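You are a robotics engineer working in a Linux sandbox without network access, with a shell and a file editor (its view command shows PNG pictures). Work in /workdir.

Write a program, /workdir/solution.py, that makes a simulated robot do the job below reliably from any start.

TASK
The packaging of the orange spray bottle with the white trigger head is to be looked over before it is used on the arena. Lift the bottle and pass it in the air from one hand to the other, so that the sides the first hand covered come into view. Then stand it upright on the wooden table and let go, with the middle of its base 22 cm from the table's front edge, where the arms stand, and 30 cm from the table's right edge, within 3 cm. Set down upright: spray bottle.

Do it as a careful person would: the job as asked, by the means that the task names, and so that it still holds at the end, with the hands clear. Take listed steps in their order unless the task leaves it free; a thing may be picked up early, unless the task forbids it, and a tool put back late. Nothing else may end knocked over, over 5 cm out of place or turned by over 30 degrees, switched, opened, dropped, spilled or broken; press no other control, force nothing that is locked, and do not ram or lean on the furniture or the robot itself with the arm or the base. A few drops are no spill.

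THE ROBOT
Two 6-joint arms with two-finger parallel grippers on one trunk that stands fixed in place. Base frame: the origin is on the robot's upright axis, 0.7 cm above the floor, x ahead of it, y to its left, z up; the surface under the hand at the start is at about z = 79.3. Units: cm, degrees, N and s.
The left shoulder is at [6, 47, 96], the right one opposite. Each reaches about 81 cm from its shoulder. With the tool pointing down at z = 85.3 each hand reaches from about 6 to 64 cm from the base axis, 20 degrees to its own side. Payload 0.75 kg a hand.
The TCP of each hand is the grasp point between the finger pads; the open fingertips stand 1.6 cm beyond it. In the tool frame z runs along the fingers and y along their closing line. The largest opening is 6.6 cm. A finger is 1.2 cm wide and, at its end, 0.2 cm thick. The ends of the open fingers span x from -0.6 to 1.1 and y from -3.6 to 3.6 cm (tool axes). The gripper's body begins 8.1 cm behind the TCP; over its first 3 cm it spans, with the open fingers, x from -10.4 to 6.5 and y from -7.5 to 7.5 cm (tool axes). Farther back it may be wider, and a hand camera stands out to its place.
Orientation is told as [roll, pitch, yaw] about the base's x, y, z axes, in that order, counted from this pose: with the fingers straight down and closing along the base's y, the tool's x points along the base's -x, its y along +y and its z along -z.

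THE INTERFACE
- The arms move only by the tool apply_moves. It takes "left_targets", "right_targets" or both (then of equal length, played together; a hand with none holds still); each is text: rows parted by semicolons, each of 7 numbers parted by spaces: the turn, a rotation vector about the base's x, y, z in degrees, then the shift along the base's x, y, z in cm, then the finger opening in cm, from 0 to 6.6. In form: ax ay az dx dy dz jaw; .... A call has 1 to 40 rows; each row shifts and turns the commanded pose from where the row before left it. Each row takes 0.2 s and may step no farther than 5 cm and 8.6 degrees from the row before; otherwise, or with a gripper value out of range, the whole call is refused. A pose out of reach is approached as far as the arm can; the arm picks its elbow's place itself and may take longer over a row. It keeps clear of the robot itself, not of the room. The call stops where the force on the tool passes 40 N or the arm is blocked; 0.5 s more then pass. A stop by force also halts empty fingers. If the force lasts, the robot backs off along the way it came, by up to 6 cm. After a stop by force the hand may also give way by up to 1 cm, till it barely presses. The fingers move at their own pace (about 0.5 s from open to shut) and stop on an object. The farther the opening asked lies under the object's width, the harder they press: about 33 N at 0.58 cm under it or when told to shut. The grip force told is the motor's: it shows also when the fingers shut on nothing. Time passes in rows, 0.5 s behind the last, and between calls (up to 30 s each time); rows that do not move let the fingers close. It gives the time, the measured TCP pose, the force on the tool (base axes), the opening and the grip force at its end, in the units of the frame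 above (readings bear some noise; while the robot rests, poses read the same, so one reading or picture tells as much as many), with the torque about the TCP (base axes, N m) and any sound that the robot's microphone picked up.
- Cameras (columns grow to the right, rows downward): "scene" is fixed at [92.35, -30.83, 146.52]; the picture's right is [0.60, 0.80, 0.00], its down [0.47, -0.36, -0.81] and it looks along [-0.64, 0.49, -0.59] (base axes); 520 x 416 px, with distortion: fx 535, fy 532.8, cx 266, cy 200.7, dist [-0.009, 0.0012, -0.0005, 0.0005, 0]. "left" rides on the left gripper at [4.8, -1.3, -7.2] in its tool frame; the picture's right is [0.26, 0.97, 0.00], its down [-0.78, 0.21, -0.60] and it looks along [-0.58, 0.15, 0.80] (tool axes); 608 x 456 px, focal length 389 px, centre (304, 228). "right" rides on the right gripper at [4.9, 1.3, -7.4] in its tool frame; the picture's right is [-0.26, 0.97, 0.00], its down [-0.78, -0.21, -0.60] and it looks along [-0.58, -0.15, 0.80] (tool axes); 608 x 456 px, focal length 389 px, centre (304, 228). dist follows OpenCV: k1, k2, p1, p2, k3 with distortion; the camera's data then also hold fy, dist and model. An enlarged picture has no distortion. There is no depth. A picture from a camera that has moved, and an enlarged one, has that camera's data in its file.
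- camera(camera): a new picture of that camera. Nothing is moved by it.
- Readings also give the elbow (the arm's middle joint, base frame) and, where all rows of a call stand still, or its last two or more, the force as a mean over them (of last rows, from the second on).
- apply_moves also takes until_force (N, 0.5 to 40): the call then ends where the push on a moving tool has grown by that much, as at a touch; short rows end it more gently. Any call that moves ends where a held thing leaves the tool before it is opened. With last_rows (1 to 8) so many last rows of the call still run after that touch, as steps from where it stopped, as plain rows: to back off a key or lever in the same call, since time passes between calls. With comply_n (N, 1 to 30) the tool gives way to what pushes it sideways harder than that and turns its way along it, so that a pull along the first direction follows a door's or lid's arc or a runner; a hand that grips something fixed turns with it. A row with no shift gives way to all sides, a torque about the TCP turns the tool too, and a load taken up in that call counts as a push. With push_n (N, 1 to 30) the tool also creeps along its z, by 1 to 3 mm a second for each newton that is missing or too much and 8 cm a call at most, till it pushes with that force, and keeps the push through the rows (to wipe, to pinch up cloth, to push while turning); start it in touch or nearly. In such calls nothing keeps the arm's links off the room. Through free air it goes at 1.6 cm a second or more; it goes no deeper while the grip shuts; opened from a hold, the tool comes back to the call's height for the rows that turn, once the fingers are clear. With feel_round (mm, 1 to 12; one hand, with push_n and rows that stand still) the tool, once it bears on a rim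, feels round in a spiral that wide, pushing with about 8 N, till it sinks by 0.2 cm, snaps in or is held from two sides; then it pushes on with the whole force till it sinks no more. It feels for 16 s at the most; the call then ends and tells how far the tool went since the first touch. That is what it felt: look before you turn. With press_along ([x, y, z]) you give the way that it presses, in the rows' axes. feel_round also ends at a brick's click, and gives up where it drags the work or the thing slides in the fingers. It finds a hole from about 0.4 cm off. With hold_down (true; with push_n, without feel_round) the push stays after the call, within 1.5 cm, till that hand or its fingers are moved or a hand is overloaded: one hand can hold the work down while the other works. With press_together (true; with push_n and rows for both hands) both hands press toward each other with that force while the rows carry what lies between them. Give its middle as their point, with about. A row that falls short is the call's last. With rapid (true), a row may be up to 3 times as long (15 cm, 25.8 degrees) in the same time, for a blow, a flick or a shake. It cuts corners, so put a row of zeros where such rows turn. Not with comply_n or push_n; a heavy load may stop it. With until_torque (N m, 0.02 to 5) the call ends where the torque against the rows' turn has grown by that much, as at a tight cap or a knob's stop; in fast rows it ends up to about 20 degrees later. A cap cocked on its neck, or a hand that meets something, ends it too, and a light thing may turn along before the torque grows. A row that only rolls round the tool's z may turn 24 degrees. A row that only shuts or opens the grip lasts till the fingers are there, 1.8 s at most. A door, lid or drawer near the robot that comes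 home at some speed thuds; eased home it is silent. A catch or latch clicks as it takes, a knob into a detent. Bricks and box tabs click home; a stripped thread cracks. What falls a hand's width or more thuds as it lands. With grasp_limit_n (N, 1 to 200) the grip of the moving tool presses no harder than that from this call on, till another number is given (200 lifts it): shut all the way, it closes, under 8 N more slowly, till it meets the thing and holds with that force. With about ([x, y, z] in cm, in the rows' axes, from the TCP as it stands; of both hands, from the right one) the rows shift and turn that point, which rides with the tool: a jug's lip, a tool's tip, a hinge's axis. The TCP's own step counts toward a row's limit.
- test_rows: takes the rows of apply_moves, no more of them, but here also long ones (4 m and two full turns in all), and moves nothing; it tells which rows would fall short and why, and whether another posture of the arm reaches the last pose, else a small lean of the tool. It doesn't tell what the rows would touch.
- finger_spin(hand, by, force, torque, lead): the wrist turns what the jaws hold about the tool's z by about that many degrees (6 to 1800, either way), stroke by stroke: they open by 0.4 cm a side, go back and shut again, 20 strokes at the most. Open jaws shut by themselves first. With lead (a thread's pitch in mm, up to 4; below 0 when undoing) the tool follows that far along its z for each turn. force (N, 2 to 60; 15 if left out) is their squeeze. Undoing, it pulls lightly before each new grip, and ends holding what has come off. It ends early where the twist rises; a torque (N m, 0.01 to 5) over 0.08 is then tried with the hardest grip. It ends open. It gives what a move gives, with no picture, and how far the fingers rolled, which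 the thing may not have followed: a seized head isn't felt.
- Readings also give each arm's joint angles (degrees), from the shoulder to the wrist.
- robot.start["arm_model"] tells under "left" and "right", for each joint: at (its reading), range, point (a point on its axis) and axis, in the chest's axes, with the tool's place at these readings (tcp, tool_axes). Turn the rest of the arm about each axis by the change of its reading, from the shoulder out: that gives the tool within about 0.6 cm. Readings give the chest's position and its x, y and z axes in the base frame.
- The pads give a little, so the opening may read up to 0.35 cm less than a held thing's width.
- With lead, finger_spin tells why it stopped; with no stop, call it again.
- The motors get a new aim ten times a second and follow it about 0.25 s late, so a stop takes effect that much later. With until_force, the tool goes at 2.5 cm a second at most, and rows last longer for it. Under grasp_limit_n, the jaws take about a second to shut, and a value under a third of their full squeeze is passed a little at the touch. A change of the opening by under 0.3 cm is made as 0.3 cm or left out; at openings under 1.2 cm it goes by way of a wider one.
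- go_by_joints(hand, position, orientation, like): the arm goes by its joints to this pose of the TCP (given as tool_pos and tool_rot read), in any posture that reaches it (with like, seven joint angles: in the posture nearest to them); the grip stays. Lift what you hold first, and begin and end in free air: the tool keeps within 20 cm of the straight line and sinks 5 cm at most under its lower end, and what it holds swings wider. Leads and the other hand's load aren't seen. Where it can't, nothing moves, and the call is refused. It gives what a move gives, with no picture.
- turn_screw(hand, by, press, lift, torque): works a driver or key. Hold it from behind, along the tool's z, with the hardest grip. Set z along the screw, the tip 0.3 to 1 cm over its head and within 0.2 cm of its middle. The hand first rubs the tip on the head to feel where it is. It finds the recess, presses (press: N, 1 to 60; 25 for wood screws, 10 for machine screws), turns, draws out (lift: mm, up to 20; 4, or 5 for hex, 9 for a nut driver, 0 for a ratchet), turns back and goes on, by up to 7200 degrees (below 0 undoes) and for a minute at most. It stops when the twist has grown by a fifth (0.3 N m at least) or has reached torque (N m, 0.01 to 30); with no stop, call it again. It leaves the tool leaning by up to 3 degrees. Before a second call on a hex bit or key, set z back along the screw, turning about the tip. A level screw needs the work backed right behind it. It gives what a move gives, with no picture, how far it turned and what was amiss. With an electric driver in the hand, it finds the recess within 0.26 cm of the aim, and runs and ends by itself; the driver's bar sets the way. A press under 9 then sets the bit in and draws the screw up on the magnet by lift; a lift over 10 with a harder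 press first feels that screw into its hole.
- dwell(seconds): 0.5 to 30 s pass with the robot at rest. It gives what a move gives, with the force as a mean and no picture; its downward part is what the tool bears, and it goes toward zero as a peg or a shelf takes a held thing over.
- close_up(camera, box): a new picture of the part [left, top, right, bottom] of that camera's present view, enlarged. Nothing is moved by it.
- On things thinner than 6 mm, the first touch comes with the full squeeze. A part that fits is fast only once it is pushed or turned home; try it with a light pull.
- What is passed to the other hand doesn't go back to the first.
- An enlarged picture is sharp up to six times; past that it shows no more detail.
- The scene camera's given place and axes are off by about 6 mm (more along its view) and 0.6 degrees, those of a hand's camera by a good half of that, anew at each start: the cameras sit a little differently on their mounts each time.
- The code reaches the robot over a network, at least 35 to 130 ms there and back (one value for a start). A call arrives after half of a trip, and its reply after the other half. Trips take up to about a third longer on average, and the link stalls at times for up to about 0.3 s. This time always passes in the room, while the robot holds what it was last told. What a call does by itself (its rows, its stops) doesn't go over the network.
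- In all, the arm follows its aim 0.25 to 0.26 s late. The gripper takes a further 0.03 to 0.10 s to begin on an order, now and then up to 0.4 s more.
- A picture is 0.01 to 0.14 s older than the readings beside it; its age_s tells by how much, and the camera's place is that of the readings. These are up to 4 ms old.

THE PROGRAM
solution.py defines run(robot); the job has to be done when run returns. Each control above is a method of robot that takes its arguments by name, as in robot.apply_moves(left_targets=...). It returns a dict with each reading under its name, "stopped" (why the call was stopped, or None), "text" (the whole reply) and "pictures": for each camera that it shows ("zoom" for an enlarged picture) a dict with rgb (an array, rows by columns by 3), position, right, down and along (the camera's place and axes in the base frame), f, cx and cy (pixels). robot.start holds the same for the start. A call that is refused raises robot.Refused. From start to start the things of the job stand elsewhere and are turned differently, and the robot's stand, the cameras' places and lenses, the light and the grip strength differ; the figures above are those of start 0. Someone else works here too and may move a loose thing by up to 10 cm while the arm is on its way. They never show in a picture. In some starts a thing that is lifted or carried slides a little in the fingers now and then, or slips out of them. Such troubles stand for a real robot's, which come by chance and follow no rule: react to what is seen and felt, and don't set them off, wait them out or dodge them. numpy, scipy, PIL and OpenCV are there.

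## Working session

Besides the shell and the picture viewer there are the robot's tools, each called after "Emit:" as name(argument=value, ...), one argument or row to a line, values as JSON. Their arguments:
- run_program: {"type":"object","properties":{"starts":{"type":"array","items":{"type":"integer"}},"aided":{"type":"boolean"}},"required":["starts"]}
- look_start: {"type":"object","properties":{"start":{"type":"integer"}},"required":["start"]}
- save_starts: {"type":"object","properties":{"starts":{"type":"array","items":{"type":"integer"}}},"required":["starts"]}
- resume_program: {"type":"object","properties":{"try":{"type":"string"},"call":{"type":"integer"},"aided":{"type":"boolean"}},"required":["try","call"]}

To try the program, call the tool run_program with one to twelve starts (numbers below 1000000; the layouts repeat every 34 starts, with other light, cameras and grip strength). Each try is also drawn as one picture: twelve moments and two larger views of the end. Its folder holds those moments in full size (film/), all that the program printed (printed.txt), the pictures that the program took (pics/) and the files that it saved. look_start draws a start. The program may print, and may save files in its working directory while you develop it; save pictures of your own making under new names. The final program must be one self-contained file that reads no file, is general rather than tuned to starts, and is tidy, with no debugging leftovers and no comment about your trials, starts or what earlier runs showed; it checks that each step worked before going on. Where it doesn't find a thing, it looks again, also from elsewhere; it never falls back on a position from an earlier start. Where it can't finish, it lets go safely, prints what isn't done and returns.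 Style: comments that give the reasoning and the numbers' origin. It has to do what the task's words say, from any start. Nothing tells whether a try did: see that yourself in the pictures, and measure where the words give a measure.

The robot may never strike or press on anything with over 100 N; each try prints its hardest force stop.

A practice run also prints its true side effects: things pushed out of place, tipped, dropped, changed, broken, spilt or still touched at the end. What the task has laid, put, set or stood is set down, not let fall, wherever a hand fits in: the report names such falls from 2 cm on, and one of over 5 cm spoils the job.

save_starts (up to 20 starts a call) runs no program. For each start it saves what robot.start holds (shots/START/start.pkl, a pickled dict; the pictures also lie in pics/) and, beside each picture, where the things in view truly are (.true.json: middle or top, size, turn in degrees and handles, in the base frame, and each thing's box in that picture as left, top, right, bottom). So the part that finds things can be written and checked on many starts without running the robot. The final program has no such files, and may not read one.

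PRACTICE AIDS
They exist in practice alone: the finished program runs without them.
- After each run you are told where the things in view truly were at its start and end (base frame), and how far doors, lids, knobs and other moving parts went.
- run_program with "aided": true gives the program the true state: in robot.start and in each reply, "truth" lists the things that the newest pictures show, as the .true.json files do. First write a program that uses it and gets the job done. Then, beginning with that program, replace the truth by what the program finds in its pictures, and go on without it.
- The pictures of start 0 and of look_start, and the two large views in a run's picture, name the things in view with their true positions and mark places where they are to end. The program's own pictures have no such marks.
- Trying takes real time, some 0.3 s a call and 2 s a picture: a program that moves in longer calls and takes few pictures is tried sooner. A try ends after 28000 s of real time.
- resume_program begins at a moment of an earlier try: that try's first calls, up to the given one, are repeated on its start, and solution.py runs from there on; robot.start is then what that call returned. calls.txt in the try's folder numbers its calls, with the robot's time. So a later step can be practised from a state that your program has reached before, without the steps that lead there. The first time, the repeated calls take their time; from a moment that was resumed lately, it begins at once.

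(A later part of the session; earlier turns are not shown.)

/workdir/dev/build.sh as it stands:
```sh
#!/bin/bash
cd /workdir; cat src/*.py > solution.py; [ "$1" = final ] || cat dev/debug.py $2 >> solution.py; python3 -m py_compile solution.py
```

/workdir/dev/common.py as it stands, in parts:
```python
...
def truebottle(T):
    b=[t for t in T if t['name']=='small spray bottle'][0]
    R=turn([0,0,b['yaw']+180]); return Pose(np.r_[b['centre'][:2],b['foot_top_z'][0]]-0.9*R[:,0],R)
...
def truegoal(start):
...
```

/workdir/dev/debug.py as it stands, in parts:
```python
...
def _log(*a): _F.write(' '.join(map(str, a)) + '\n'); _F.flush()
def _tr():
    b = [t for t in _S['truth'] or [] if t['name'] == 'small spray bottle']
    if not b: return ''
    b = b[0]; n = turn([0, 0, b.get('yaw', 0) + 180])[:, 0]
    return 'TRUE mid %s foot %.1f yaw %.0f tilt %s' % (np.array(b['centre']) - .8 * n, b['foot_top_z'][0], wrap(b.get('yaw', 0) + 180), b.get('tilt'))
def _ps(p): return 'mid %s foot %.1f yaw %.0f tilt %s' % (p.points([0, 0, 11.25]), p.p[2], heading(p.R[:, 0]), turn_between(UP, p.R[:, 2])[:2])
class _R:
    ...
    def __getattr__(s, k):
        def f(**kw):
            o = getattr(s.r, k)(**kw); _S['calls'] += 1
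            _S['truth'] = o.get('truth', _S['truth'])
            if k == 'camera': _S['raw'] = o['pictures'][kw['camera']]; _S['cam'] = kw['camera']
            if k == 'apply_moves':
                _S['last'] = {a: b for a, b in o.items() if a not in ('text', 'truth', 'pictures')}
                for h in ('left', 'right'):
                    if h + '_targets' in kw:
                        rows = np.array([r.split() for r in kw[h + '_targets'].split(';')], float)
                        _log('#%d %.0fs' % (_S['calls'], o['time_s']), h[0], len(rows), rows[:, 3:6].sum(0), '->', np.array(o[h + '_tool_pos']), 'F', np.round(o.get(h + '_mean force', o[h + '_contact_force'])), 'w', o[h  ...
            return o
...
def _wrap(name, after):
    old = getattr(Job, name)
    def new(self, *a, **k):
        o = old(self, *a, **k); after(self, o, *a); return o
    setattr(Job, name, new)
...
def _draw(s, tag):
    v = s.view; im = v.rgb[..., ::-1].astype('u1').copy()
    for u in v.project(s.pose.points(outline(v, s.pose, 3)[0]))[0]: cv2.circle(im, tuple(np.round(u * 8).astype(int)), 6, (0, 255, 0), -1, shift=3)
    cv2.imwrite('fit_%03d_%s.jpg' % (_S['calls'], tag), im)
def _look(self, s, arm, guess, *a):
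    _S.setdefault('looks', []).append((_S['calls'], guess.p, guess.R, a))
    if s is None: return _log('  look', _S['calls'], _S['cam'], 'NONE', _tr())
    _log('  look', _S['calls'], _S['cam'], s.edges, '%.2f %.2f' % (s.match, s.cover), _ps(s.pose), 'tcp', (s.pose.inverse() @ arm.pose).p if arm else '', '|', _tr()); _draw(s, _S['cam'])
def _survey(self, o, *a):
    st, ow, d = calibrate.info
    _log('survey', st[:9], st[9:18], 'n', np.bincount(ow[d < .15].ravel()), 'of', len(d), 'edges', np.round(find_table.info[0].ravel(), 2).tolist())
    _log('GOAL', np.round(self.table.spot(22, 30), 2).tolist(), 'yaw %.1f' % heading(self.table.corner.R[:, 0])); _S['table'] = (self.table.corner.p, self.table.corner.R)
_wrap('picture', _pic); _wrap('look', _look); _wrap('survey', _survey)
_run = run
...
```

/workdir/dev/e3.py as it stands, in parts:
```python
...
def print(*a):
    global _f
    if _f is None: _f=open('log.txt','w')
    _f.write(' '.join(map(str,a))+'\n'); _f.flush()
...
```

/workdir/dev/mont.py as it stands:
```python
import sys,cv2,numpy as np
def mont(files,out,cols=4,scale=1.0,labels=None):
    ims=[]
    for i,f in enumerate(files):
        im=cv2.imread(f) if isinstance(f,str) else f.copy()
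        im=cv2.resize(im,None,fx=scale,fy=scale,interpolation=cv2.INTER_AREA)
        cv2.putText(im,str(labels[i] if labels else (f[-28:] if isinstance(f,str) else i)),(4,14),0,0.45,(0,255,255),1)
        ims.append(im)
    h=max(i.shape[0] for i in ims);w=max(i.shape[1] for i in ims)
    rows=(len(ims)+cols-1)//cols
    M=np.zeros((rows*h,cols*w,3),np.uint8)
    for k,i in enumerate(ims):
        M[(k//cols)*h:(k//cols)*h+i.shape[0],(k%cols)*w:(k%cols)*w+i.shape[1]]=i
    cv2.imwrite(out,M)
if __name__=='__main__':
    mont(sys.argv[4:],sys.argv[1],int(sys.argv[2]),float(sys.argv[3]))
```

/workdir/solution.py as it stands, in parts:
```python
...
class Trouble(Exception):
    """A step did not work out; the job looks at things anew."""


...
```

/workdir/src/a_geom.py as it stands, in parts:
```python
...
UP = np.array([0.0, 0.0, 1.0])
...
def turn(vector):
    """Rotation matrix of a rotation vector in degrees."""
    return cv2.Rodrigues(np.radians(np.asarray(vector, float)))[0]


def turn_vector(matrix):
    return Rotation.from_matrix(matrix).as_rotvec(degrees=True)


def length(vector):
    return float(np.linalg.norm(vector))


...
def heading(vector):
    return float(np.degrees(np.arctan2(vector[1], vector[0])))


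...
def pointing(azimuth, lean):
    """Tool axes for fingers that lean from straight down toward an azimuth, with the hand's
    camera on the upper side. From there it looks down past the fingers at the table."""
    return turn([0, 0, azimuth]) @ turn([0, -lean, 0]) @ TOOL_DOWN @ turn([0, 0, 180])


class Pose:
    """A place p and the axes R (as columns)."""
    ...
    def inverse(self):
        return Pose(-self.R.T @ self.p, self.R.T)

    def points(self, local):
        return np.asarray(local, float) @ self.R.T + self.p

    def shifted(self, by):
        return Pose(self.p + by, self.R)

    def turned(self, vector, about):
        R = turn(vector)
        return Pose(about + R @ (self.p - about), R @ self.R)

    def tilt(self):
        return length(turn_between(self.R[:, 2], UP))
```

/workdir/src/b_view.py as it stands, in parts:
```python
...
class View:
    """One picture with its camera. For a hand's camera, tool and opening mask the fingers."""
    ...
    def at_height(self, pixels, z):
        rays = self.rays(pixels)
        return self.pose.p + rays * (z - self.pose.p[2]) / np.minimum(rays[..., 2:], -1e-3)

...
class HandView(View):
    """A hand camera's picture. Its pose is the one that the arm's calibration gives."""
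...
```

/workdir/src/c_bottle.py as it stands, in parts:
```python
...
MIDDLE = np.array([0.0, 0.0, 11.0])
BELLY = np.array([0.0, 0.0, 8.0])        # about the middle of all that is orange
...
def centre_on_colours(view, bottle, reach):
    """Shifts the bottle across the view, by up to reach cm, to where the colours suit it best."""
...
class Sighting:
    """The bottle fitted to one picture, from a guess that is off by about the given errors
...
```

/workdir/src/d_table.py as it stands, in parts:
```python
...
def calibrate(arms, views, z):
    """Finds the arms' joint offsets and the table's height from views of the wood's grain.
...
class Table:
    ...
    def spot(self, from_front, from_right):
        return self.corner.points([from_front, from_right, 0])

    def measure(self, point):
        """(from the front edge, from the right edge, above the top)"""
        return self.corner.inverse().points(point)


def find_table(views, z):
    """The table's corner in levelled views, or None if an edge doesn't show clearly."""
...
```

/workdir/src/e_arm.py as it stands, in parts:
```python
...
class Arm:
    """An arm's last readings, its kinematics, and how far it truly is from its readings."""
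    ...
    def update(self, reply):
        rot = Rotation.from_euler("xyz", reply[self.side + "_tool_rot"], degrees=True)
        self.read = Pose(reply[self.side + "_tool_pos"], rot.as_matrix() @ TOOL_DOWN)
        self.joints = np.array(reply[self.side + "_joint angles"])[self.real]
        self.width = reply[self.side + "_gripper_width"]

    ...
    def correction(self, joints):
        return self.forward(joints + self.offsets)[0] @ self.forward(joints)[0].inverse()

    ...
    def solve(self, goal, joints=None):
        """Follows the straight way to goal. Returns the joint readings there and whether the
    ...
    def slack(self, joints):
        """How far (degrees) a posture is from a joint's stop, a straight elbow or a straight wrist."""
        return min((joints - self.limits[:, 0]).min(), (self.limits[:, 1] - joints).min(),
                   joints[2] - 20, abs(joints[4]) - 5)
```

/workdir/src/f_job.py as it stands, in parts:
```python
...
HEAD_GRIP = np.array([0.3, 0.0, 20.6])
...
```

View /workdir/runs/009_start15/film.png

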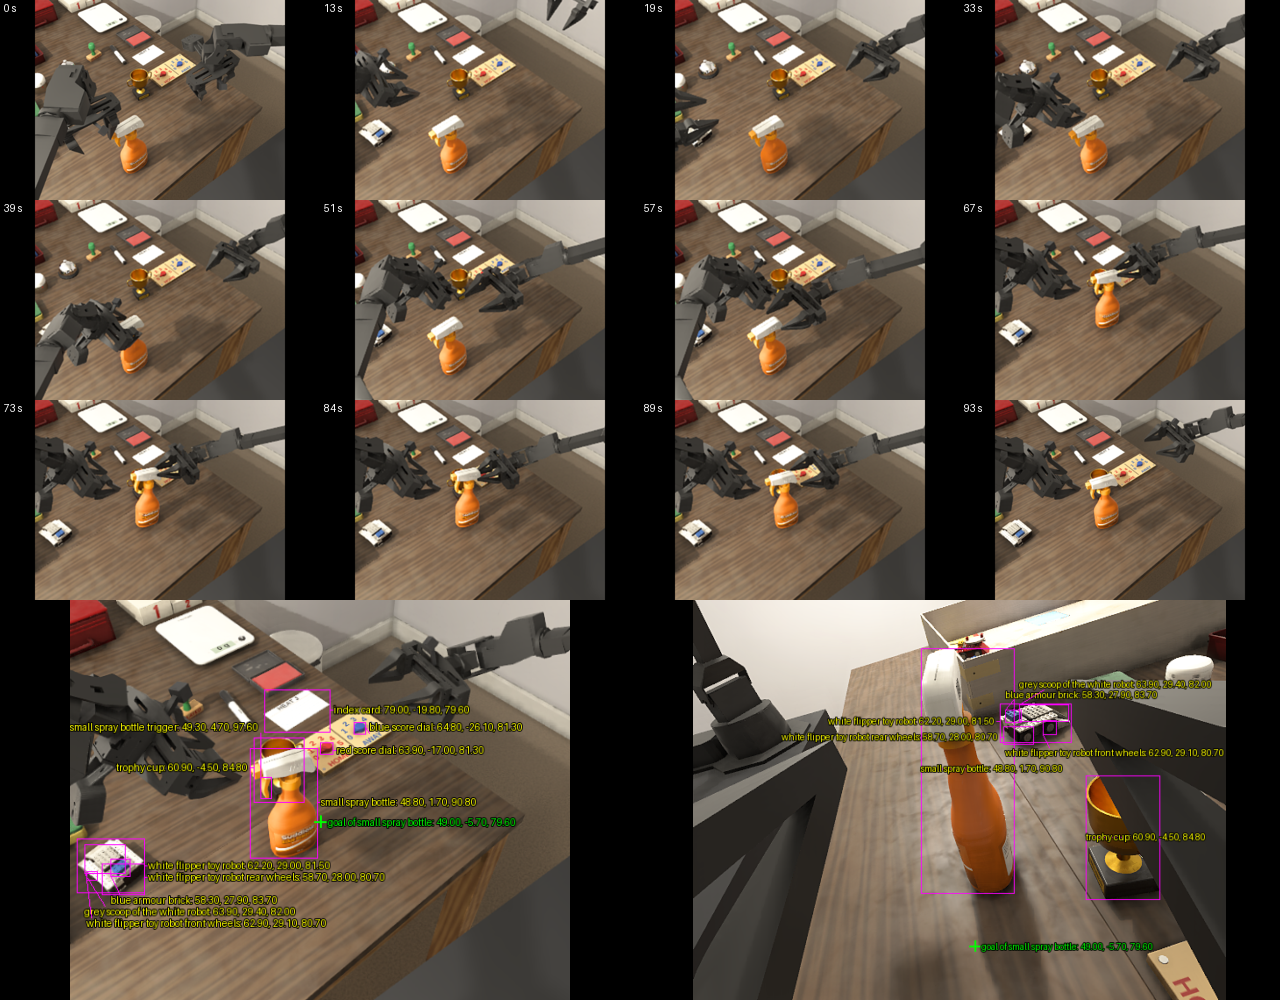

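```bash
cd /workdir && R=runs/009_start15; python3 dev/mont.py /tmp/a.png 3 0.7 $R/fit_023* $R/fit_026* $R/fit_029* $R/fit_036* $R/fit_038* $R/fit_057*
```

```text
(no output)
```

View /tmp/a.png

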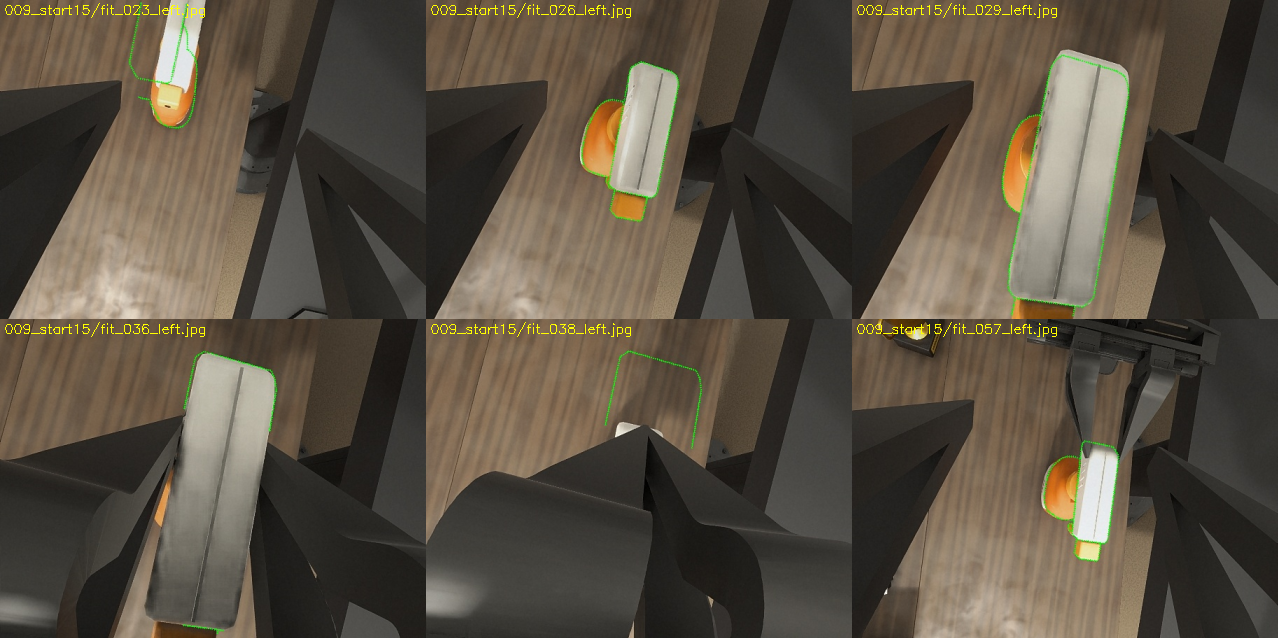

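Emit:
run_program(
  starts=[3],
  aided=true,
)

```text
start 3: the program ran to its end; ended at 80 s after 70 calls; force stops 1, the hardest at 40 N; side effects: none; picture: runs/010_start3/film.png
truly, at the start (base frame, cm): small spray bottle middle [51.3, 1.3, 90.8], turned -90.0 degrees; table front strip top [37.5, 31.7, 79.5], turned -90.0 degrees; small spray bottle trigger middle [51.3, 4.4, 97.6], turned to -0.0 degrees (shut 0.0, open 20.0); blue armour brick middle [58.1, 19.3, 83.7], turned 10.0 degrees; white flipper toy robot rear wheels middle [58.5, 19.4, 80.7], turned to -0.0 degrees (shut 0.0, open 360.0); white flipper toy robot middle [62.1, 20.0, 81.4], turned 10.0 degrees; grey scoop of the white robot middle [63.8, 20.3, 82.0], turned to -0.0 degrees (shut 0.0, open 70.0); trophy cup middle [57.7, -13.2, 84.8], turned -100.0 degrees; red score dial middle [59.6, -25.9, 81.2], turned to 0.0 degrees (shut 0.0, open 200.0); blue score dial middle [59.6, -35.0, 81.2], turned to 0.0 degrees (shut 0.0, open 200.0)
truly, at the end (base frame, cm): small spray bottle middle [45.7, -12.2, 90.8], turned -95.0 degrees; table front strip top [37.5, 31.7, 79.5], turned -90.0 degrees; small spray bottle trigger middle [45.9, -9.2, 97.6], turned to -0.0 degrees (shut 0.0, open 20.0); red score dial middle [59.6, -25.9, 81.2], turned to 0.0 degrees (shut 0.0, open 200.0); trophy cup middle [57.7, -13.2, 84.8], turned -100.0 degrees; blue score dial middle [59.6, -35.0, 81.2], turned to 0.0 degrees (shut 0.0, open 200.0); index card middle [74.3, -30.1, 79.6], turned -87.0 degrees; blue armour brick middle [58.1, 19.3, 83.7], turned 10.0 degrees; white flipper toy robot rear wheels middle [58.5, 19.4, 80.7], turned to -0.0 degrees (shut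 0.0, open 360.0); white flipper toy robot middle [62.1, 20.0, 81.4], turned 10.0 degrees; grey scoop of the white robot middle [63.8, 20.3, 82.0], turned to -0.0 degrees (shut 0.0, open 70.0); white flipper toy robot front wheels middle [62.8, 20.1, 80.7], turned to -0.0 degrees (shut 0.0, open 360.0)
truly, parts that move: small spray bottle trigger turns from 0 (shut) to 20 (open) degrees: -0 at the start, -0 to -0 on the way, -0 at the end; white flipper toy robot rear wheels turns from 0 (shut) to 360 (open) degrees: -0 at the start, -0 to -0 on the way, -0 at the end; grey scoop of the white robot turns from 0 (shut) to 70 (open) degrees: -0 at the start, -0 to -0 on the way, -0 at the end; red score dial turns from 0 (shut) to 200 (open) degrees: 0 at the start, 0 to 0 on the way, 0 at the end; blue score dial turns from 0 (shut) to 200 (open) degrees: 0 at the start, 0 to 0 on the way, 0 at the end; white flipper toy robot front wheels turns from 0 (shut) to 360 (open) degrees: -0 at the start, -0 to -0 on the way, -0 at the end; green flipper toy robot rear wheels turns from 0 (shut) to 360 (open) degrees: -0 at the start, -0 to -0 on the way, -0 at the end
```

```bash
cd /workdir && tail -n +15 runs/010_start3/log.txt | cut -c1-200; python3 dev/mont.py /tmp/a.png 5 0.45 runs/010_start3/fit_*
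```

```text
survey [-1.5 -0.9  0.5  4.3 -1.1  1.7  0.1 -0.  -0.1] [-1.2 -0.6  0.2  4.2 -2.1 -0.7 -0.1 -0.1  0.2] n [178 210 283 204 236 151 293 200 353 324 471 447] of 2003 edges [0.26, -0.06, 0.35, 1.94]
GOAL [45.98, -12.49, 80.03] yaw 0.5
#22 32s l 10 [ 12.8 -17.4  -1.9] -> [ 50.9   8.5 111. ] F [-21.  10.  -6.] w 6.61 0.1 
  look 23 left 179 0.93 0.94 mid [51.9  0.6 91.8] foot 80.5 yaw 91 tilt [-0.6 -0.2] tcp [ 8.5 -0.1 32.4] | TRUE mid [51.3  0.5 90.8] foot 79.5 yaw 90 tilt 0
#24 33s l 5 [-0.4 -5.8 -6.7] -> [ 50.6   2.8 104.8] F [ 4. -1.  6.] w 6.61 0.1 
  look 25 left 191 0.97 0.95 mid [52.   0.4 91.5] foot 80.2 yaw 90 tilt [-0.6 -0.1] tcp [ 3.1  0.  26.4] | TRUE mid [51.3  0.5 90.8] foot 79.5 yaw 90 tilt 0
#26 35s l 5 [-0.2 -2.9 -5.7] -> [50.2 -0.  98.6] F [-18.  13.   1.] w 6.61 0.0 
#27 36s l 2 [ 0.2 -0.1  0.5] -> [50.4 -0.2 99. ] F [-18.  12.   0.] w 6.61 0.1 
  look 28 left 182 0.86 0.92 mid [52.   0.2 91.2] foot 79.9 yaw 91 tilt [-0.4 -0.1] tcp [ 0.4  0.  20.8] | TRUE mid [51.3  0.5 90.8] foot 79.5 yaw 90 tilt 0
#29 37s l 2 [ 0.  -0.1 -0.2] -> [50.5 -0.2 98.8] F [-18.  14.  -0.] w 6.61 0.0 
#30 38s l 3 [0. 0. 0.] -> [50.5 -0.3 98.8] F [-17.  13.   1.] w 2.38 26.4 
  look 31 left 41 0.79 0.94 mid [52.2  0.1 91.1] foot 79.9 yaw 90 tilt [-0.1  0.8] tcp [ 0.4  0.2 20.7] | TRUE mid [51.5  0.5 90.8] foot 79.5 yaw 91 tilt 1
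#32 40s l 7 [0.3 0.  6.4] -> [ 51.3  -0.5 101.9] F [ -9.   6. -12.] w 2.38 26.3 
  look 33 left 41 0.80 0.94 mid [52.4  0.2 94.2] foot 83.0 yaw 91 tilt [1.8 2.8] tcp [ 0.4  0.2 20.7] | TRUE mid [51.8  0.5 93.9] foot 82.4 yaw 91 tilt 3
#34 42s l 11 [-14.1   8.3   4. ] -> [ 50.1   0.2 100. ] F [-21.  14.  -7.] w 2.38 26.3 stopped in row 3 (left hand): the force on the tool passed its limit at 40 N (the readings are from after the sto
#35 44s l 11 [-13.    7.6   5.9] -> [ 37.8   7.5 104.6] F [ 18. -10.  -7.] w 2.38 26.0 
#36 45s l 2 [-0.6  0.3  1.3] -> [ 37.2   7.7 105.8] F [ 18. -11.  -7.] w 2.38 25.7 
  look 37 left 37 0.84 0.90 mid [38.8  7.9 97.3] foot 86.1 yaw 90 tilt [1.4 0.1] tcp [ 0.6  0.2 21.2] | TRUE mid [38.5  8.  97.2] foot 85.7 yaw 90 tilt 2
#38 48s r 8 [-3.6 15.7  1.8] -> [ 36.5  -4.7 104.7] F [-10. -10.   1.] w 6.61 0.0 
  look 39 right 176 0.84 0.92 mid [39.   7.8 97.2] foot 85.9 yaw 90 tilt [-1.2 -0.8] tcp [-13.3   0.4  19.6] | TRUE mid [38.5  8.  97.2] foot 85.7 yaw 90 tilt 2
#40 50s r 5 [ 0.2  8.4 -2.8] -> [ 36.9   3.7 101.8] F [-10. -12.   1.] w 6.61 0.2 
  look 41 right 141 0.75 0.92 mid [39.   8.  97.1] foot 85.9 yaw 90 tilt [-1.9 -0.7] tcp [-5.1 -0.  16.8] | TRUE mid [38.5  8.  97.2] foot 85.7 yaw 90 tilt 2
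#42 51s r 3 [-0.1  5.2 -2. ] -> [36.8  8.9 99.7] F [-10. -14.   2.] w 6.61 0.0 
  look 43 right 128 0.80 0.80 mid [39.1  8.  97.1] foot 85.9 yaw 90 tilt [-2.5 -0.8] tcp [ 0.1  0.  14.9] | TRUE mid [38.5  8.  97.2] foot 85.7 yaw 90 tilt 2
#44 52s r 2 [0.  0.1 0.1] -> [36.9  9.  99.7] F [-10. -13.   1.] w 6.61 0.0 
#45 53s r 3 [0. 0. 0.] -> [37.   9.  99.8] F [-6. -9.  2.] w 2.46 26.1 
#47 55s l 3 [0. 0. 0.] -> [ 37.1   7.7 106.7] F [ 8. -6. -5.] w 6.58 0.1 
#48 57s l 6 [0.3 6.4 7.6] -> [ 37.5  14.  114.4] F [-1. -2. -9.] w 6.58 0.0 
  look 49 left 152 0.86 0.90 mid [38.9  7.5 96.9] foot 85.8 yaw 91 tilt [-7.1 -0.8] tcp [ 4.7  0.1 31. ] | TRUE mid [38.4  7.7 96.2] foot 84.4 yaw 90 tilt 7
  look 50 right 37 0.44 0.90 mid [39.   8.2 96.7] foot 85.5 yaw 90 tilt [-4.7  0.3] tcp [-0.  -0.2 14.7] | TRUE mid [38.4  7.7 96.2] foot 84.4 yaw 90 tilt 7
#51 60s r 13 [  7.1 -20.8  -0.3] -> [ 44.1 -11.4  97.1] F [16.  9. -8.] w 2.44 25.7 
#52 61s r 2 [ 0.  -0.3  1.6] -> [ 44.1 -11.7  98.6] F [11.  6. -8.] w 2.44 25.9 
  look 53 right 46 0.68 0.96 mid [ 45.9 -12.7  95.7] foot 84.4 yaw 85 tilt [-0.6  0.6] tcp [ 0.2 -0.2 15.2] | TRUE mid [ 45.4 -13.1  95.7] foot 84.2 yaw 85 tilt 2
#54 62s r 3 [-0.   0.2 -2.3] -> [ 44.  -11.7  98.6] F [2. 0. 1.] w 2.44 25.9 
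#55 64s r 3 [ 0.   0.2 -2.3] -> [ 43.9 -11.5  96.4] F [-3. -2.  2.] w 2.44 25.9 
  look 56 right 48 0.72 0.95 mid [ 45.9 -12.6  93.2] foot 82.0 yaw 85 tilt [-1.1 -0.3] tcp [ 0.2 -0.2 15.2] | TRUE mid [ 45.3 -12.9  93.3] foot 81.9 yaw 85 tilt 2
#57 65s r 4 [ 0.   0.  -0.5] -> [ 43.9 -11.5  95.9] F [-1. -0.  1.] w 2.44 25.5 
#58 66s r 4 [ 0.   0.  -0.5] -> [ 43.9 -11.5  95.3] F [-3. -1.  1.] w 2.44 25.4 
#59 68s r 4 [ 0.   0.  -0.5] -> [ 43.9 -11.5  94.8] F [-2. -1.  1.] w 2.44 26.7 
#60 69s r 4 [ 0.   0.  -0.5] -> [ 43.9 -11.5  94.4] F [-2. -0.  1.] w 2.44 25.9 
#61 70s r 4 [ 0.   0.  -0.5] -> [ 44.  -11.5  94. ] F [-3. -1.  3.] w 2.44 26.0 
#62 72s r 4 [ 0.   0.  -0.5] -> [ 44.  -11.5  94. ] F [-1. -1.  5.] w 2.44 25.8 
#63 73s r 4 [ 0.   0.  -0.5] -> [ 44.  -11.5  94. ] F [-7. -4.  9.] w 2.44 26.0 
#64 75s r 4 [ 0.   0.  -0.5] -> [ 44.  -11.5  94. ] F [-7. -4. 12.] w 2.44 26.3 
  look 65 right 49 0.74 0.84 mid [ 46.1 -12.6  90.7] foot 79.4 yaw 85 tilt [-0.1 -0.2] tcp [ 0.2 -0.2 15.3] | TRUE mid [ 45.5 -12.8  90.8] foot 79.5 yaw 85 tilt 1
#66 76s r 3 [0. 0. 0.] -> [ 44.  -11.5  93.2] F [-1. -1.  5.] w 6.61 0.1 
#67 78s r 7 [-0.5 -7.   0.6] -> [ 43.5 -18.3  92.3] F [ 13.   5. -10.] w 6.61 0.0 
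#68 80s r 6 [-0.3 -6.   6.8] -> [ 43.5 -24.4  99.3] F [14.  2. -7.] w 6.61 0.0 
  look 69 right 192 0.86 0.94 mid [ 46.1 -13.2  90.7] foot 79.5 yaw 85 tilt [ 0.4 -0.1] tcp [-12.   -0.3  20.7] | TRUE mid [ 45.6 -13.   90.8] foot 79.5 yaw 85 tilt 0
```

View /tmp/a.png

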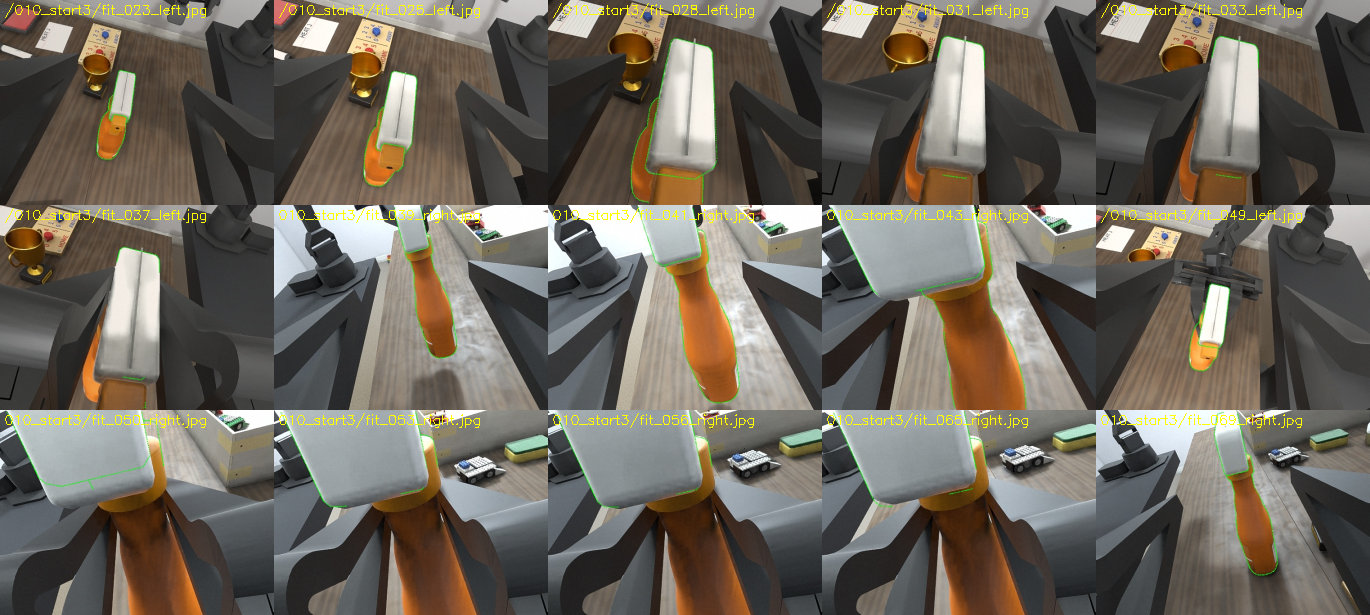

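View /workdir/runs/010_start3/film.png

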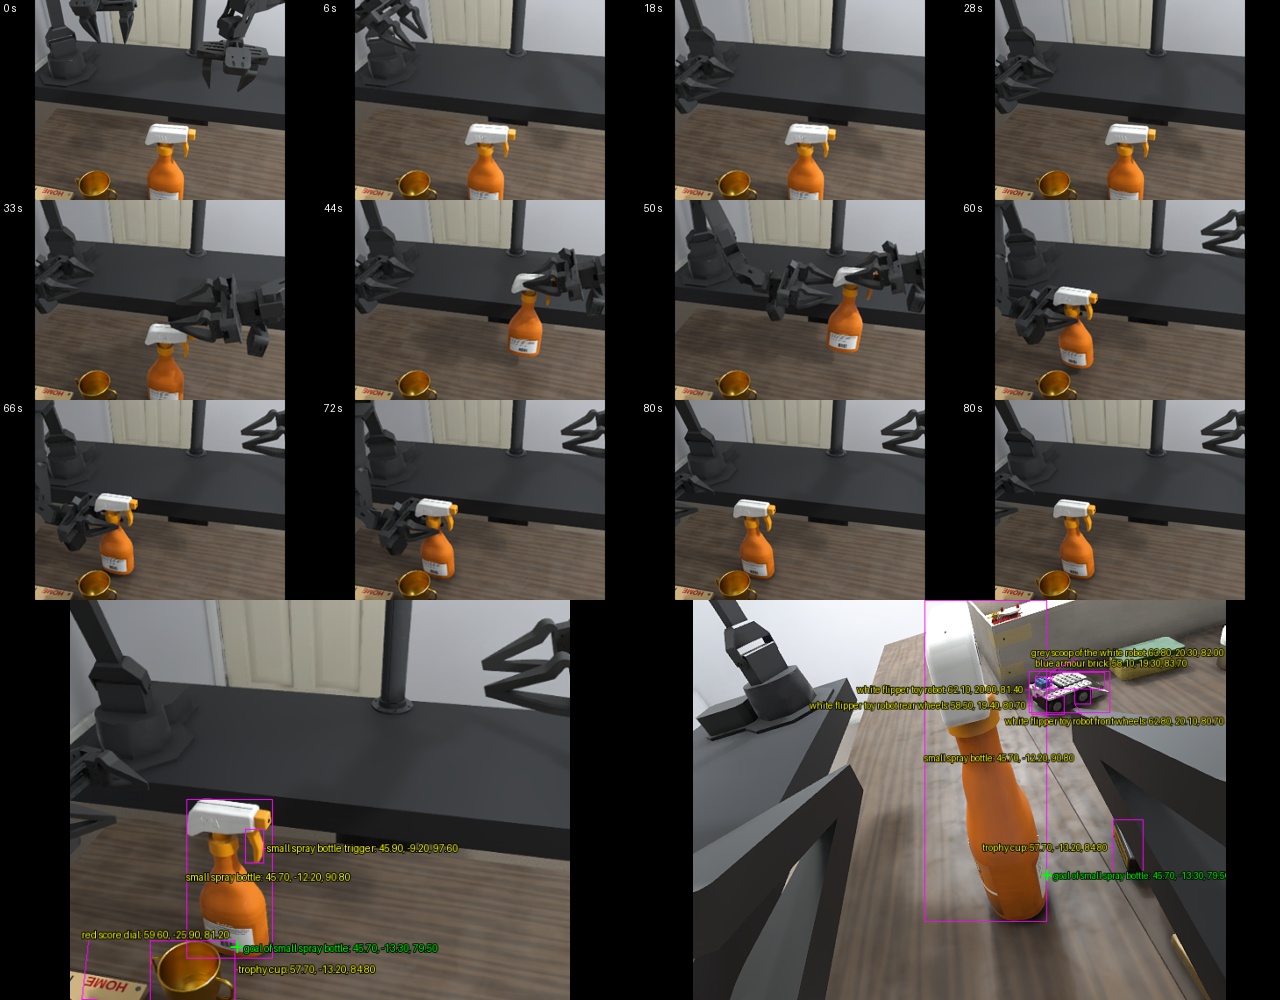

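```bash
cd /workdir && cat > dev/k2.py <<'E'
exec(open('dev/common.py').read())
S=pickle.load(open('runs/010_start3/log.pkl','rb'))['start']
L,R=Arm('left',S),Arm('right',S); print(L.limits.T,L.pivots[0],R.pivots[0])
j0=L.solve(Pose([38,26,113],pointing(-90,60)))[0]; print(j0)
for p in ((33,0),(33,32),(45,15),(51,0),(57,0),(57,32),(60,-8),(65,10),(25,20),(40,42)):
    o=[]
    for lean in (20,40,60,80):
        j,ok=L.solve(Pose([*p,100+7],pointing(-90,lean)),j0); o.append('%d:%s %3.0f e%3.0f'%(lean,'ok' if ok else '--',L.slack(j),j[2]))
    print(p,o)
for az in range(-180,180,30):
    o=[]
    for lean in (0,20,40,60,80):
        j,ok=L.solve(Pose([45,15,100],pointing(az,lean)),j0); o.append('%d:%s %3.0f'%(lean,'ok' if ok else '--',L.slack(j)))
    print(az,o)
j0=R.solve(Pose([44,-26,111],pointing(90,55)))[0]; print(j0)
for p in ((40,8),(50,-10),(45,-25),(58,-5),(62,5)):
    o=[]
    for az in range(0,181,20):
        j,ok=R.solve(Pose([*p,95],pointing(az,85)),j0); o.append('%d:%s%3.0f'%(az,'' if ok else '--',R.slack(j)))
    print(p,o)
E
python3 dev/k2.py
```

```text
[[-175. -104.    2. -175. -105. -175.]
 [ 175.   70.  178.  175.  126.  175.]] [ 6.01 47.02 91.21] [  5.99 -46.98  91.2 ]
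[  6.61  -6.7  103.43  60.65  80.91  87.38]
(33, 0) ['20:ok  28 e 52', '40:ok  42 e 77', '60:ok  37 e 94', '80:ok  40 e106']
(33, 32) ['20:ok  43 e106', '40:ok  45 e114', '60:ok  41 e122', '80:ok  33 e130']
(45, 15) ['20:ok  39 e 60', '40:ok  54 e 77', '60:ok  57 e 91', '80:ok  54 e100']
(51, 0) ['20:-- -18 e  2', '40:-- -18 e  2', '60:ok  26 e 46', '80:ok  32 e 63']
(57, 0) ['20:--   7 e 27', '40:--   6 e 26', '60:--   2 e 22', '80:ok  12 e 32']
(57, 32) ['20:ok  12 e 32', '40:ok  28 e 48', '60:ok  35 e 60', '80:ok  33 e 68']
(60, -8) ['20:-- -18 e  2', '40:--   8 e 28', '60:--   7 e 27', '80:--   4 e 24']
(65, 10) ['20:--   5 e 25', '40:-- -14 e  6', '60:-- -18 e  2', '80:--   8 e 28']
(25, 20) ['20:ok  40 e107', '40:ok  57 e120', '60:ok  46 e132', '80:ok  35 e143']
(40, 42) ['20:ok  36 e 95', '40:ok  33 e 99', '60:ok  28 e104', '80:ok  21 e109']
-180 ['0:ok  34', '20:ok   1', '40:--   2', '60:--   3', '80:--   0']
-150 ['0:ok  34', '20:ok  21', '40:ok   9', '60:ok  -1', '80:--  -8']
-120 ['0:ok  34', '20:ok  38', '40:ok  38', '60:ok  35', '80:ok  28']
-90 ['0:ok  34', '20:ok  48', '40:ok  53', '60:ok  53', '80:ok  48']
-60 ['0:ok  16', '20:ok  21', '40:ok  33', '60:ok  21', '80:ok  40']
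-30 ['0:--   0', '20:--   0', '40:--   0', '60:ok   7', '80:--   0']
0 ['0:--   0', '20:--   0', '40:--   0', '60:--   0', '80:--   0']
30 ['0:--   0', '20:--   0', '40:--   0', '60:--   0', '80:ok  18']
60 ['0:--   0', '20:--   0', '40:--   0', '60:--   0', '80:--   0']
90 ['0:ok  34', '20:ok  11', '40:-- -18', '60:--   4', '80:--  -4']
120 ['0:ok  34', '20:--   1', '40:--   2', '60:-- -11', '80:--   0']
150 ['0:ok  34', '20:--   3', '40:--   2', '60:--   2', '80:--   0']
[ 6.94  4.78 90.89 55.45 81.08 89.25]
(40, 8) ['0:--  0', '20:--  0', '40:--  0', '60:--  0', '80: 31', '100: 23', '120:  9', '140:---14', '160:--  8', '180:---16']
(50, -10) ['0:--  0', '20:--  0', '40:--  0', '60: 35', '80: 35', '100: 25', '120: 10', '140:---16', '160:--  0', '180:--  0']
(45, -25) ['0:--  0', '20:--  0', '40: 17', '60: 45', '80: 46', '100: 35', '120: 19', '140:  2', '160:--  0', '180:---13']
(58, -5) ['0:--  0', '20:--  0', '40:--  0', '60: 28', '80: 20', '100:  1', '120:---18', '140:--  3', '160:---18', '180:--  1']
(62, 5) ['0:--  0', '20:--  0', '40:--  0', '60: 10', '80:---18', '100:---15', '120:--  8', '140:--  6', '160:---18', '180:--  2']
```

```bash
cd /workdir && cat > dev/k3.py <<'E'
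exec(open('dev/common.py').read())
S=pickle.load(open('runs/010_start3/log.pkl','rb'))['start']
L,R=Arm('left',S),Arm('right',S)
j0=L.solve(Pose([38,26,113],pointing(-90,60)))[0]; r0=R.solve(Pose([44,-26,111],pointing(90,55)))[0]
out=[]
for s in range(40):
    try: b=truebottle(json.load(open(f'shots/{s}/pics/000_scene.true.json'))['things'])
    except IndexError: out.append('%d none'%s); continue
    o=[]
    for lean in (40,60,80):
        j,ok=L.solve((b@Pose(HEAD_GRIP,pointing(180,lean))).shifted(7*UP),j0); o.append('%.0f'%(L.slack(j) if ok else -1))
    g=truegoal(s)[0]
    out.append('%d b%.0f,%.0f %s g%.0f,%.0f'%(s,*b.p[:2],'/'.join(o),*g))
print(' | '.join(out))
E
python3 dev/k3.py
```

```text
0 b49,8 38/48/47 g50,-9 | 1 b53,32 41/44/40 g51,-7 | 2 b51,21 41/46/44 g45,-15 | 3 b51,0 -1/26/32 g46,-13 | 4 b36,14 56/49/56 g48,-11 | 5 b50,17 41/46/44 g50,-17 | 6 b44,-1 23/42/42 g44,-19 | 7 b51,9 25/43/43 g53,-9 | 8 b35,19 59/55/52 g48,-11 | 9 b52,27 41/44/40 g47,-10 | 10 b42,23 51/52/45 g43,-14 | 11 b34,21 60/58/48 g47,-11 | 12 b57,25 25/39/38 g54,-7 | 13 b55,4 -1/25/33 g55,-23 | 14 b45,27 48/50/45 g49,-10 | 15 b37,13 54/45/52 g49,-6 | 16 b47,12 43/48/46 g48,-17 | 17 b34,19 57/52/48 g50,-9 | 18 b50,18 43/49/46 g48,-20 | 19 b43,7 51/53/52 g48,-21 | 20 b50,18 45/48/46 g50,-14 | 21 b43,7 51/45/49 g52,-9 | 22 b41,9 53/47/51 g52,-27 | 23 b38,12 58/52/57 g46,-11 | 24 b46,7 42/50/48 g50,-18 | 25 b47,16 51/53/51 g44,-13 | 26 b49,10 40/50/49 gnan,nan | 27 b38,17 59/53/57 g50,-12 | 28 b49,31 43/45/40 g52,-6 | 29 b42,19 57/60/55 g50,-10 | 30 b43,2 38/45/46 g51,-11 | 31 b41,10 57/51/56 g52,-11 | 32 b47,1 11/36/36 g48,-24 | 33 b47,22 47/51/47 g51,-14 | 34 b49,8 36/48/47 g50,-9 | 35 b53,32 41/43/40 g51,-7 | 36 b51,21 40/46/44 g45,-15 | 37 b51,0 -1/26/32 g46,-13 | 38 b36,14 57/49/56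 g48,-11 | 39 b50,17 40/47/45 g50,-17
```

```bash
cd /workdir && cat > src/f_job.py <<'E'
# ---------------------------------------------------------------- the job

FROM_FRONT, FROM_RIGHT = 22.0, 30.0
OPEN = 6.6
TABLE_GUESS = 80.0
HIGH = 33.0
LIFT = 7.5
HEAD_GRIP = np.array([0.2, 0.0, 20.3])
NECK_GRIP = np.array([0.3, 0.0, 15.2])


class Trouble(Exception):
    """A step did not work out; the job looks at things anew."""


def standing(place, yaw):
    return Pose(place, turn([0, 0, yaw]))


def search(view, table):
    count, labels, stats, centres = cv2.connectedComponentsWithStats(view.orange.astype(np.uint8))
    found = []
    for k in 1 + np.argsort(-stats[1:, cv2.CC_STAT_AREA])[:4]:
        if stats[k, cv2.CC_STAT_AREA] < 80:
            break
        place = view.at_height(centres[k], table.z + BELLY[2]) - BELLY
        for yaw in range(0, 360, 45):
            guess = standing(place, yaw)
            found.append(Sighting(view, guess, (8, 8, 1.0), (2, 2, 30), centre_on_colours(view, guess, 5)))
    return best_of(found, 60, 0.5)


def best_of(sightings, edges, match):
    sound = [seen for seen in sightings if seen.edges >= edges and seen.match >= match and seen.cover >= 0.55]
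    return max(sound, key=lambda seen: seen.match * seen.cover, default=None)


class Job:
    def __init__(self, robot):
        self.robot = robot
        self.left, self.right = self.arms = [Arm(side, robot.start) for side in ("left", "right")]
        self.table = None
        self.passed = False

    # ---- moving

    def play(self, rows):
        texts = {arm.side + "_targets": "; ".join(" ".join("%.4f" % x for x in (*row, arm.jaw)) for row in own)
                 for arm, own in rows.items()}
        reply = self.robot.apply_moves(**texts)
        for arm in self.arms:
            arm.update(reply)
        for arm in self.arms:
            if arm.held is not None and arm.width < 1.5:
                arm.held = None
                raise Trouble("the bottle slipped out of the %s hand" % arm.side)
        return reply["stopped"]

    def move(self, goals, step=3.0):
        for pace in (step, step / 2, step / 4):
            ways = {}
            for arm, goal in goals.items():
                aim = arm.correction(arm.solve(goal)[0]).inverse() @ goal
                ways[arm] = np.r_[turn_vector(aim.R @ arm.read.R.T), aim.p - arm.read.p]
            count = max(int(max(length(way[3:]), length(way[:3]) / 1.8) / pace) + 1 for way in ways.values())
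            shares = np.r_[-np.diff(np.cos(np.linspace(0, np.pi, count + 1))) / 2, 0]
            for k in range(0, len(shares), 40):
                stopped = self.play({arm: np.outer(shares[k:k + 40], way) for arm, way in ways.items()})
                if stopped:
                    break
            else:
                return
        raise Trouble("the way is blocked: " + stopped)

    def settle(self, arm, goal, step=3.0, within=0.3):
        for _ in range(6):
            if length(arm.pose.p - goal.p) < within and length(turn_vector(arm.pose.R @ goal.R.T)) < 5 * within:
                return
            self.move({arm: goal}, step)
        if length(arm.pose.p - goal.p) > within + 0.5:
            raise Trouble("the %s hand doesn't get to its place" % arm.side)

    def set_jaw(self, arm, opening):
        arm.jaw = opening
        for _ in range(3):
            self.play({arm: np.zeros((3, 6))})
            if arm.width > OPEN - 0.5 if opening == OPEN else arm.squeeze > 10:
                return

    def withdraw(self, arm):
        arm.held = None
        if arm.jaw != OPEN:
            self.set_jaw(arm, OPEN)
        back, top = -arm.pose.R[:, 2], self.table.z + HIGH
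        if arm.pose.p[2] < top - 3:
            self.move({arm: arm.pose.shifted(7 * back + 2 * UP)}, 1.5)
            self.move({arm: Pose([*(arm.pose.p + 5 * back)[:2], max(top + 1, arm.pose.p[2] + 3)], arm.pose.R)})

    # ---- looking

    def picture(self, arm=None):
        if arm is None:
            return View(self.robot.camera(camera="scene")["pictures"]["scene"])
        return HandView(self.robot.camera(camera=arm.side)["pictures"][arm.side], arm)

    def look(self, arm, guess, place_error, turn_error):
        view = self.picture(arm)
        begins = (guess, centre_on_colours(view, guess, 2 * place_error))
        seen = best_of([Sighting(view, guess, place_error, turn_error, begin) for begin in begins], 60, 0.5)
        if seen is None:
            raise Trouble("the bottle isn't where it was")
        return seen.pose

    def look_in_hand(self, arm):
        view, tool = self.picture(arm), arm.pose
        guess = tool @ arm.held
        begins = [guess.turned(swing * tool.R[:, 1], tool.p).shifted(-slide * UP)
                  for slide in (0, 0.8, 1.6) for swing in (0, -8, 8)]
        seen = best_of([Sighting(view, guess, 1.0, 5, begin) for begin in begins], 20, 0.4)
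        if seen is not None:
            arm.held = tool.inverse() @ seen.pose
        return tool @ arm.held

    def survey(self):
        z = TABLE_GUESS + HIGH
        self.move({arm: Pose([*arm.pose.p[:2], z], arm.pose.R) for arm in self.arms})
        views = []
        for left, right in (((32, 42, 35), (34, -20, 35)), ((44, 34, 35), (33, -31, 35)), ((34, 26, 35), (36, -41, 35)),
                            ((44, 18, 45), (46, -33, 35)), ((38, 26, 60), (44, -26, 55))):
            self.move({self.left: Pose([*left[:2], z], pointing(-90, left[2])),
                       self.right: Pose([*right[:2], z - 2], pointing(90, right[2]))})
            views += [self.picture(arm) for arm in self.arms]
        for place in ((44, -32, 24), (40, -20, 24)):
            self.move({self.right: Pose(np.add(place, TABLE_GUESS * UP), pointing(90, 85))})
            views.append(self.picture(self.right))
        z = calibrate(self.arms, views, TABLE_GUESS)
        self.table = z and find_table([view for view in views if view.arm is self.right][:5], z)
        if self.table is None:
            raise Trouble("the table's edges don't show")

    def find(self):
        lookouts = [None, (self.left, (36, 36), -80), (self.left, (46, 46), -90), (self.right, (40, -30), 80),
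                    (self.left, (40, 14), -80)]
        for lookout in lookouts:
            if lookout:
                arm, place, azimuth = lookout
                self.move({arm: Pose([*place, self.table.z + HIGH + 3], pointing(azimuth, 65))})
            for camera in (None, *self.arms):
                seen = search(self.picture(camera), self.table)
                if seen is not None:
                    return standing([*seen.pose.points(MIDDLE)[:2], self.table.z], heading(seen.pose.R[:, 0]))
        raise Trouble("no upright bottle is in sight")

    # ---- the steps

    def easiest(self, arm, options, poses):
        def ease(option):
            joints, slack = None, 40.0
            for pose in poses(option):
                joints, reached = arm.solve(pose, joints)
                slack = min(slack, arm.slack(joints) if reached else -1)
            return slack
        best = max(options, key=ease)
        return best if ease(best) > 8 else None

    def close_in(self, arm, bottle, grip, stations):
        for station in (*stations, np.zeros(3)):
            within = 0.3 + 0.06 * length(station)
            for _ in range(3):
                self.settle(arm, bottle @ grip.shifted(station), 1.5 + 0.1 * length(station), within)
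                before, bottle = bottle, self.look(arm, bottle, 2.5, (4, 4, 10))
                if length(bottle.points(grip.p) - before.points(grip.p)) < 2.5 * within:
                    break
        self.settle(arm, bottle @ grip)
        self.set_jaw(arm, 0.0)
        if not 2.0 < arm.width < 2.9:
            raise Trouble("the %s hand has no proper hold" % arm.side)
        arm.held = arm.pose.inverse() @ bottle
        self.look_in_hand(arm)

    def lift(self, arm):
        self.settle(arm, arm.pose.shifted(LIFT * UP), 1.0, 1.5)
        self.look_in_hand(arm)

    def take_by_head(self, bottle):
        def way(lean):
            way_in = np.array([np.tan(np.radians(0.7 * (lean - 30))), 0, 1])
            return Pose(HEAD_GRIP, pointing(180, lean)), (14 * way_in, 5.5 * way_in)

        def poses(lean):
            grip, stations = way(lean)
            return [bottle @ grip.shifted(station) for station in (*stations, 0, LIFT * UP)]

        lean = self.easiest(self.left, (55, 65, 75, 82, 40, 20, 0), poses)
        if lean is None:
            return False
        self.close_in(self.left, bottle, *way(lean))
        self.lift(self.left)
        return True

    def take_by_neck(self, bottle):
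        def way(skew):
            return Pose(NECK_GRIP, pointing(skew, 85)), [turn([0, 0, skew]) @ s for s in ((-13, 0, 5), (-6, 0, 1.5))]

        def poses(skew):
            grip, stations = way(skew)
            return [bottle @ grip.shifted(station) for station in (*stations, 0)]

        skew = self.easiest(self.right, (0,) if self.left.held else (0, -15, 15, -30, 30, -45, 45), poses)
        if skew is None:
            raise Trouble("the right hand can't reach the bottle")
        if not self.left.held:
            first = poses(skew)[0]
            self.move({self.right: Pose([*first.p[:2], self.table.z + HIGH + 2], first.R)})
        self.close_in(self.right, bottle, *way(skew))

    def carry(self, arm, bottle, within=0.6):
        self.settle(arm, bottle @ arm.held.inverse(), 1.6, within)
        return self.look_in_hand(arm)

    def meeting_place(self):
        return standing(self.table.spot(15, self.table.measure([40, 8, 0])[1]), 87)

    def hand_over(self):
        self.take_by_neck(self.carry(self.left, self.meeting_place().shifted(LIFT * UP)))
        self.left.held = None
        self.set_jaw(self.left, OPEN)
        self.passed = True
        self.withdraw(self.left)
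        self.look_in_hand(self.right)

    def set_down(self, arm, spot):
        for height in (5.0, 2.5):
            for _ in range(3):
                aim = spot.shifted(height * UP)
                bottle = self.carry(arm, aim)
                if length(bottle.p - aim.p) < 1.0 and bottle.tilt() < 3:
                    break
        heights = [arm.pose.p[2]]
        for _ in range(20):
            self.play({arm: np.outer([0.25, 0.25, 0], [0, 0, 0, 0, 0, -1])})
            heights.append(arm.pose.p[2])
            if len(heights) > 3 and heights[-4] - heights[-1] < 0.3 and (heights[0] - heights[-1] > 0.5 or len(heights) > 9):
                break
        bottle = self.look_in_hand(arm)
        self.play({arm: np.outer([0.6, 0.6], [0, 0, 0, 0, 0, 1])})
        self.withdraw(arm)
        return bottle

    def goal(self):
        place = self.table.spot(FROM_FRONT, FROM_RIGHT)
        swing = heading(self.right.pose.R @ self.right.held.R[:, 0]) - heading(self.right.pose.R[:, 2])
        spots = [standing(place, azimuth + swing) for azimuth in (85, 75, 65, 55)]
        return self.easiest(self.right, spots, lambda spot: [spot @ self.right.held.inverse()]) or spots[1]

    def attempt(self):
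        if self.table is None:
            self.survey()
        bottle = self.find()
        if not self.passed:
            if not self.take_by_head(bottle):
                self.take_by_neck(bottle)
                self.lift(self.right)
                self.set_down(self.right, self.meeting_place())
                raise Trouble("the bottle had to be brought within the left hand's reach")
            self.hand_over()
        else:
            self.take_by_neck(bottle)
            self.lift(self.right)
        bottle = self.look(self.right, self.set_down(self.right, self.goal()), 2.0, 5)
        miss = length(self.table.measure(bottle.p)[:2] - (FROM_FRONT, FROM_RIGHT))
        if miss > 1.8 or bottle.tilt() > 8:
            raise Trouble("the bottle stands %.1f cm off its place" % miss)

    def recover(self):
        if self.table is None:
            return
        for arm in (self.right, self.left):
            if arm.held is None:
                self.withdraw(arm)
        for arm in (self.right, self.left):
            if arm.held is not None:
                self.set_down(arm, self.goal() if self.passed else self.meeting_place())

    def run(self):
        for _ in range(6):
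            try:
                self.recover()
                self.attempt()
                return print("done")
            except Trouble as trouble:
                print(trouble)


def run(robot):
    Job(robot).run()
E
sed -i 's/        self.width = reply\[self.side + "_gripper_width"\]/        self.width, self.squeeze = reply[self.side + "_gripper_width"], reply[self.side + "_finger_force"]/' src/e_arm.py
python3 - <<'E'
s=open('/workdir/dev/debug.py').read()
a=s.index("def _look("); b=s.index("def _survey")
s=s[:a]+'''_best = best_of
def best_of(ss, *a):
    o = _best(ss, *a)
    s = o or max(ss, key=lambda s: s.match * s.cover, default=None)
    if s is None: _log('  look', _S['calls'], _S['cam'], 'NOTHING', _tr()); return o
    arm = getattr(s.view, 'arm', None)
    _S.setdefault('looks', []).append((_S['calls'], s.pose.p, s.pose.R, a, s.edges, s.match, s.cover, o is not None))
    _log('  look', _S['calls'], _S['cam'], '' if o else 'BAD', s.edges, '%.2f %.2f' % (s.match, s.cover), _ps(s.pose), 'tcp', (s.pose.inverse() @ arm.pose).p if arm else '', '|', _tr()); _draw(s, _S['cam'])
    return o
_print = print
def print(*a): _log('>>>', *a); _print(*a)
'''+s[b:]
s=s.replace("_wrap('look', _look); ","")
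s=s.replace("o['stopped'] or '',","(o['stopped'] or '')[:75],")
open('/workdir/dev/debug.py','w').write(s)
E
dev/build.sh
```

```text
(no output)
```

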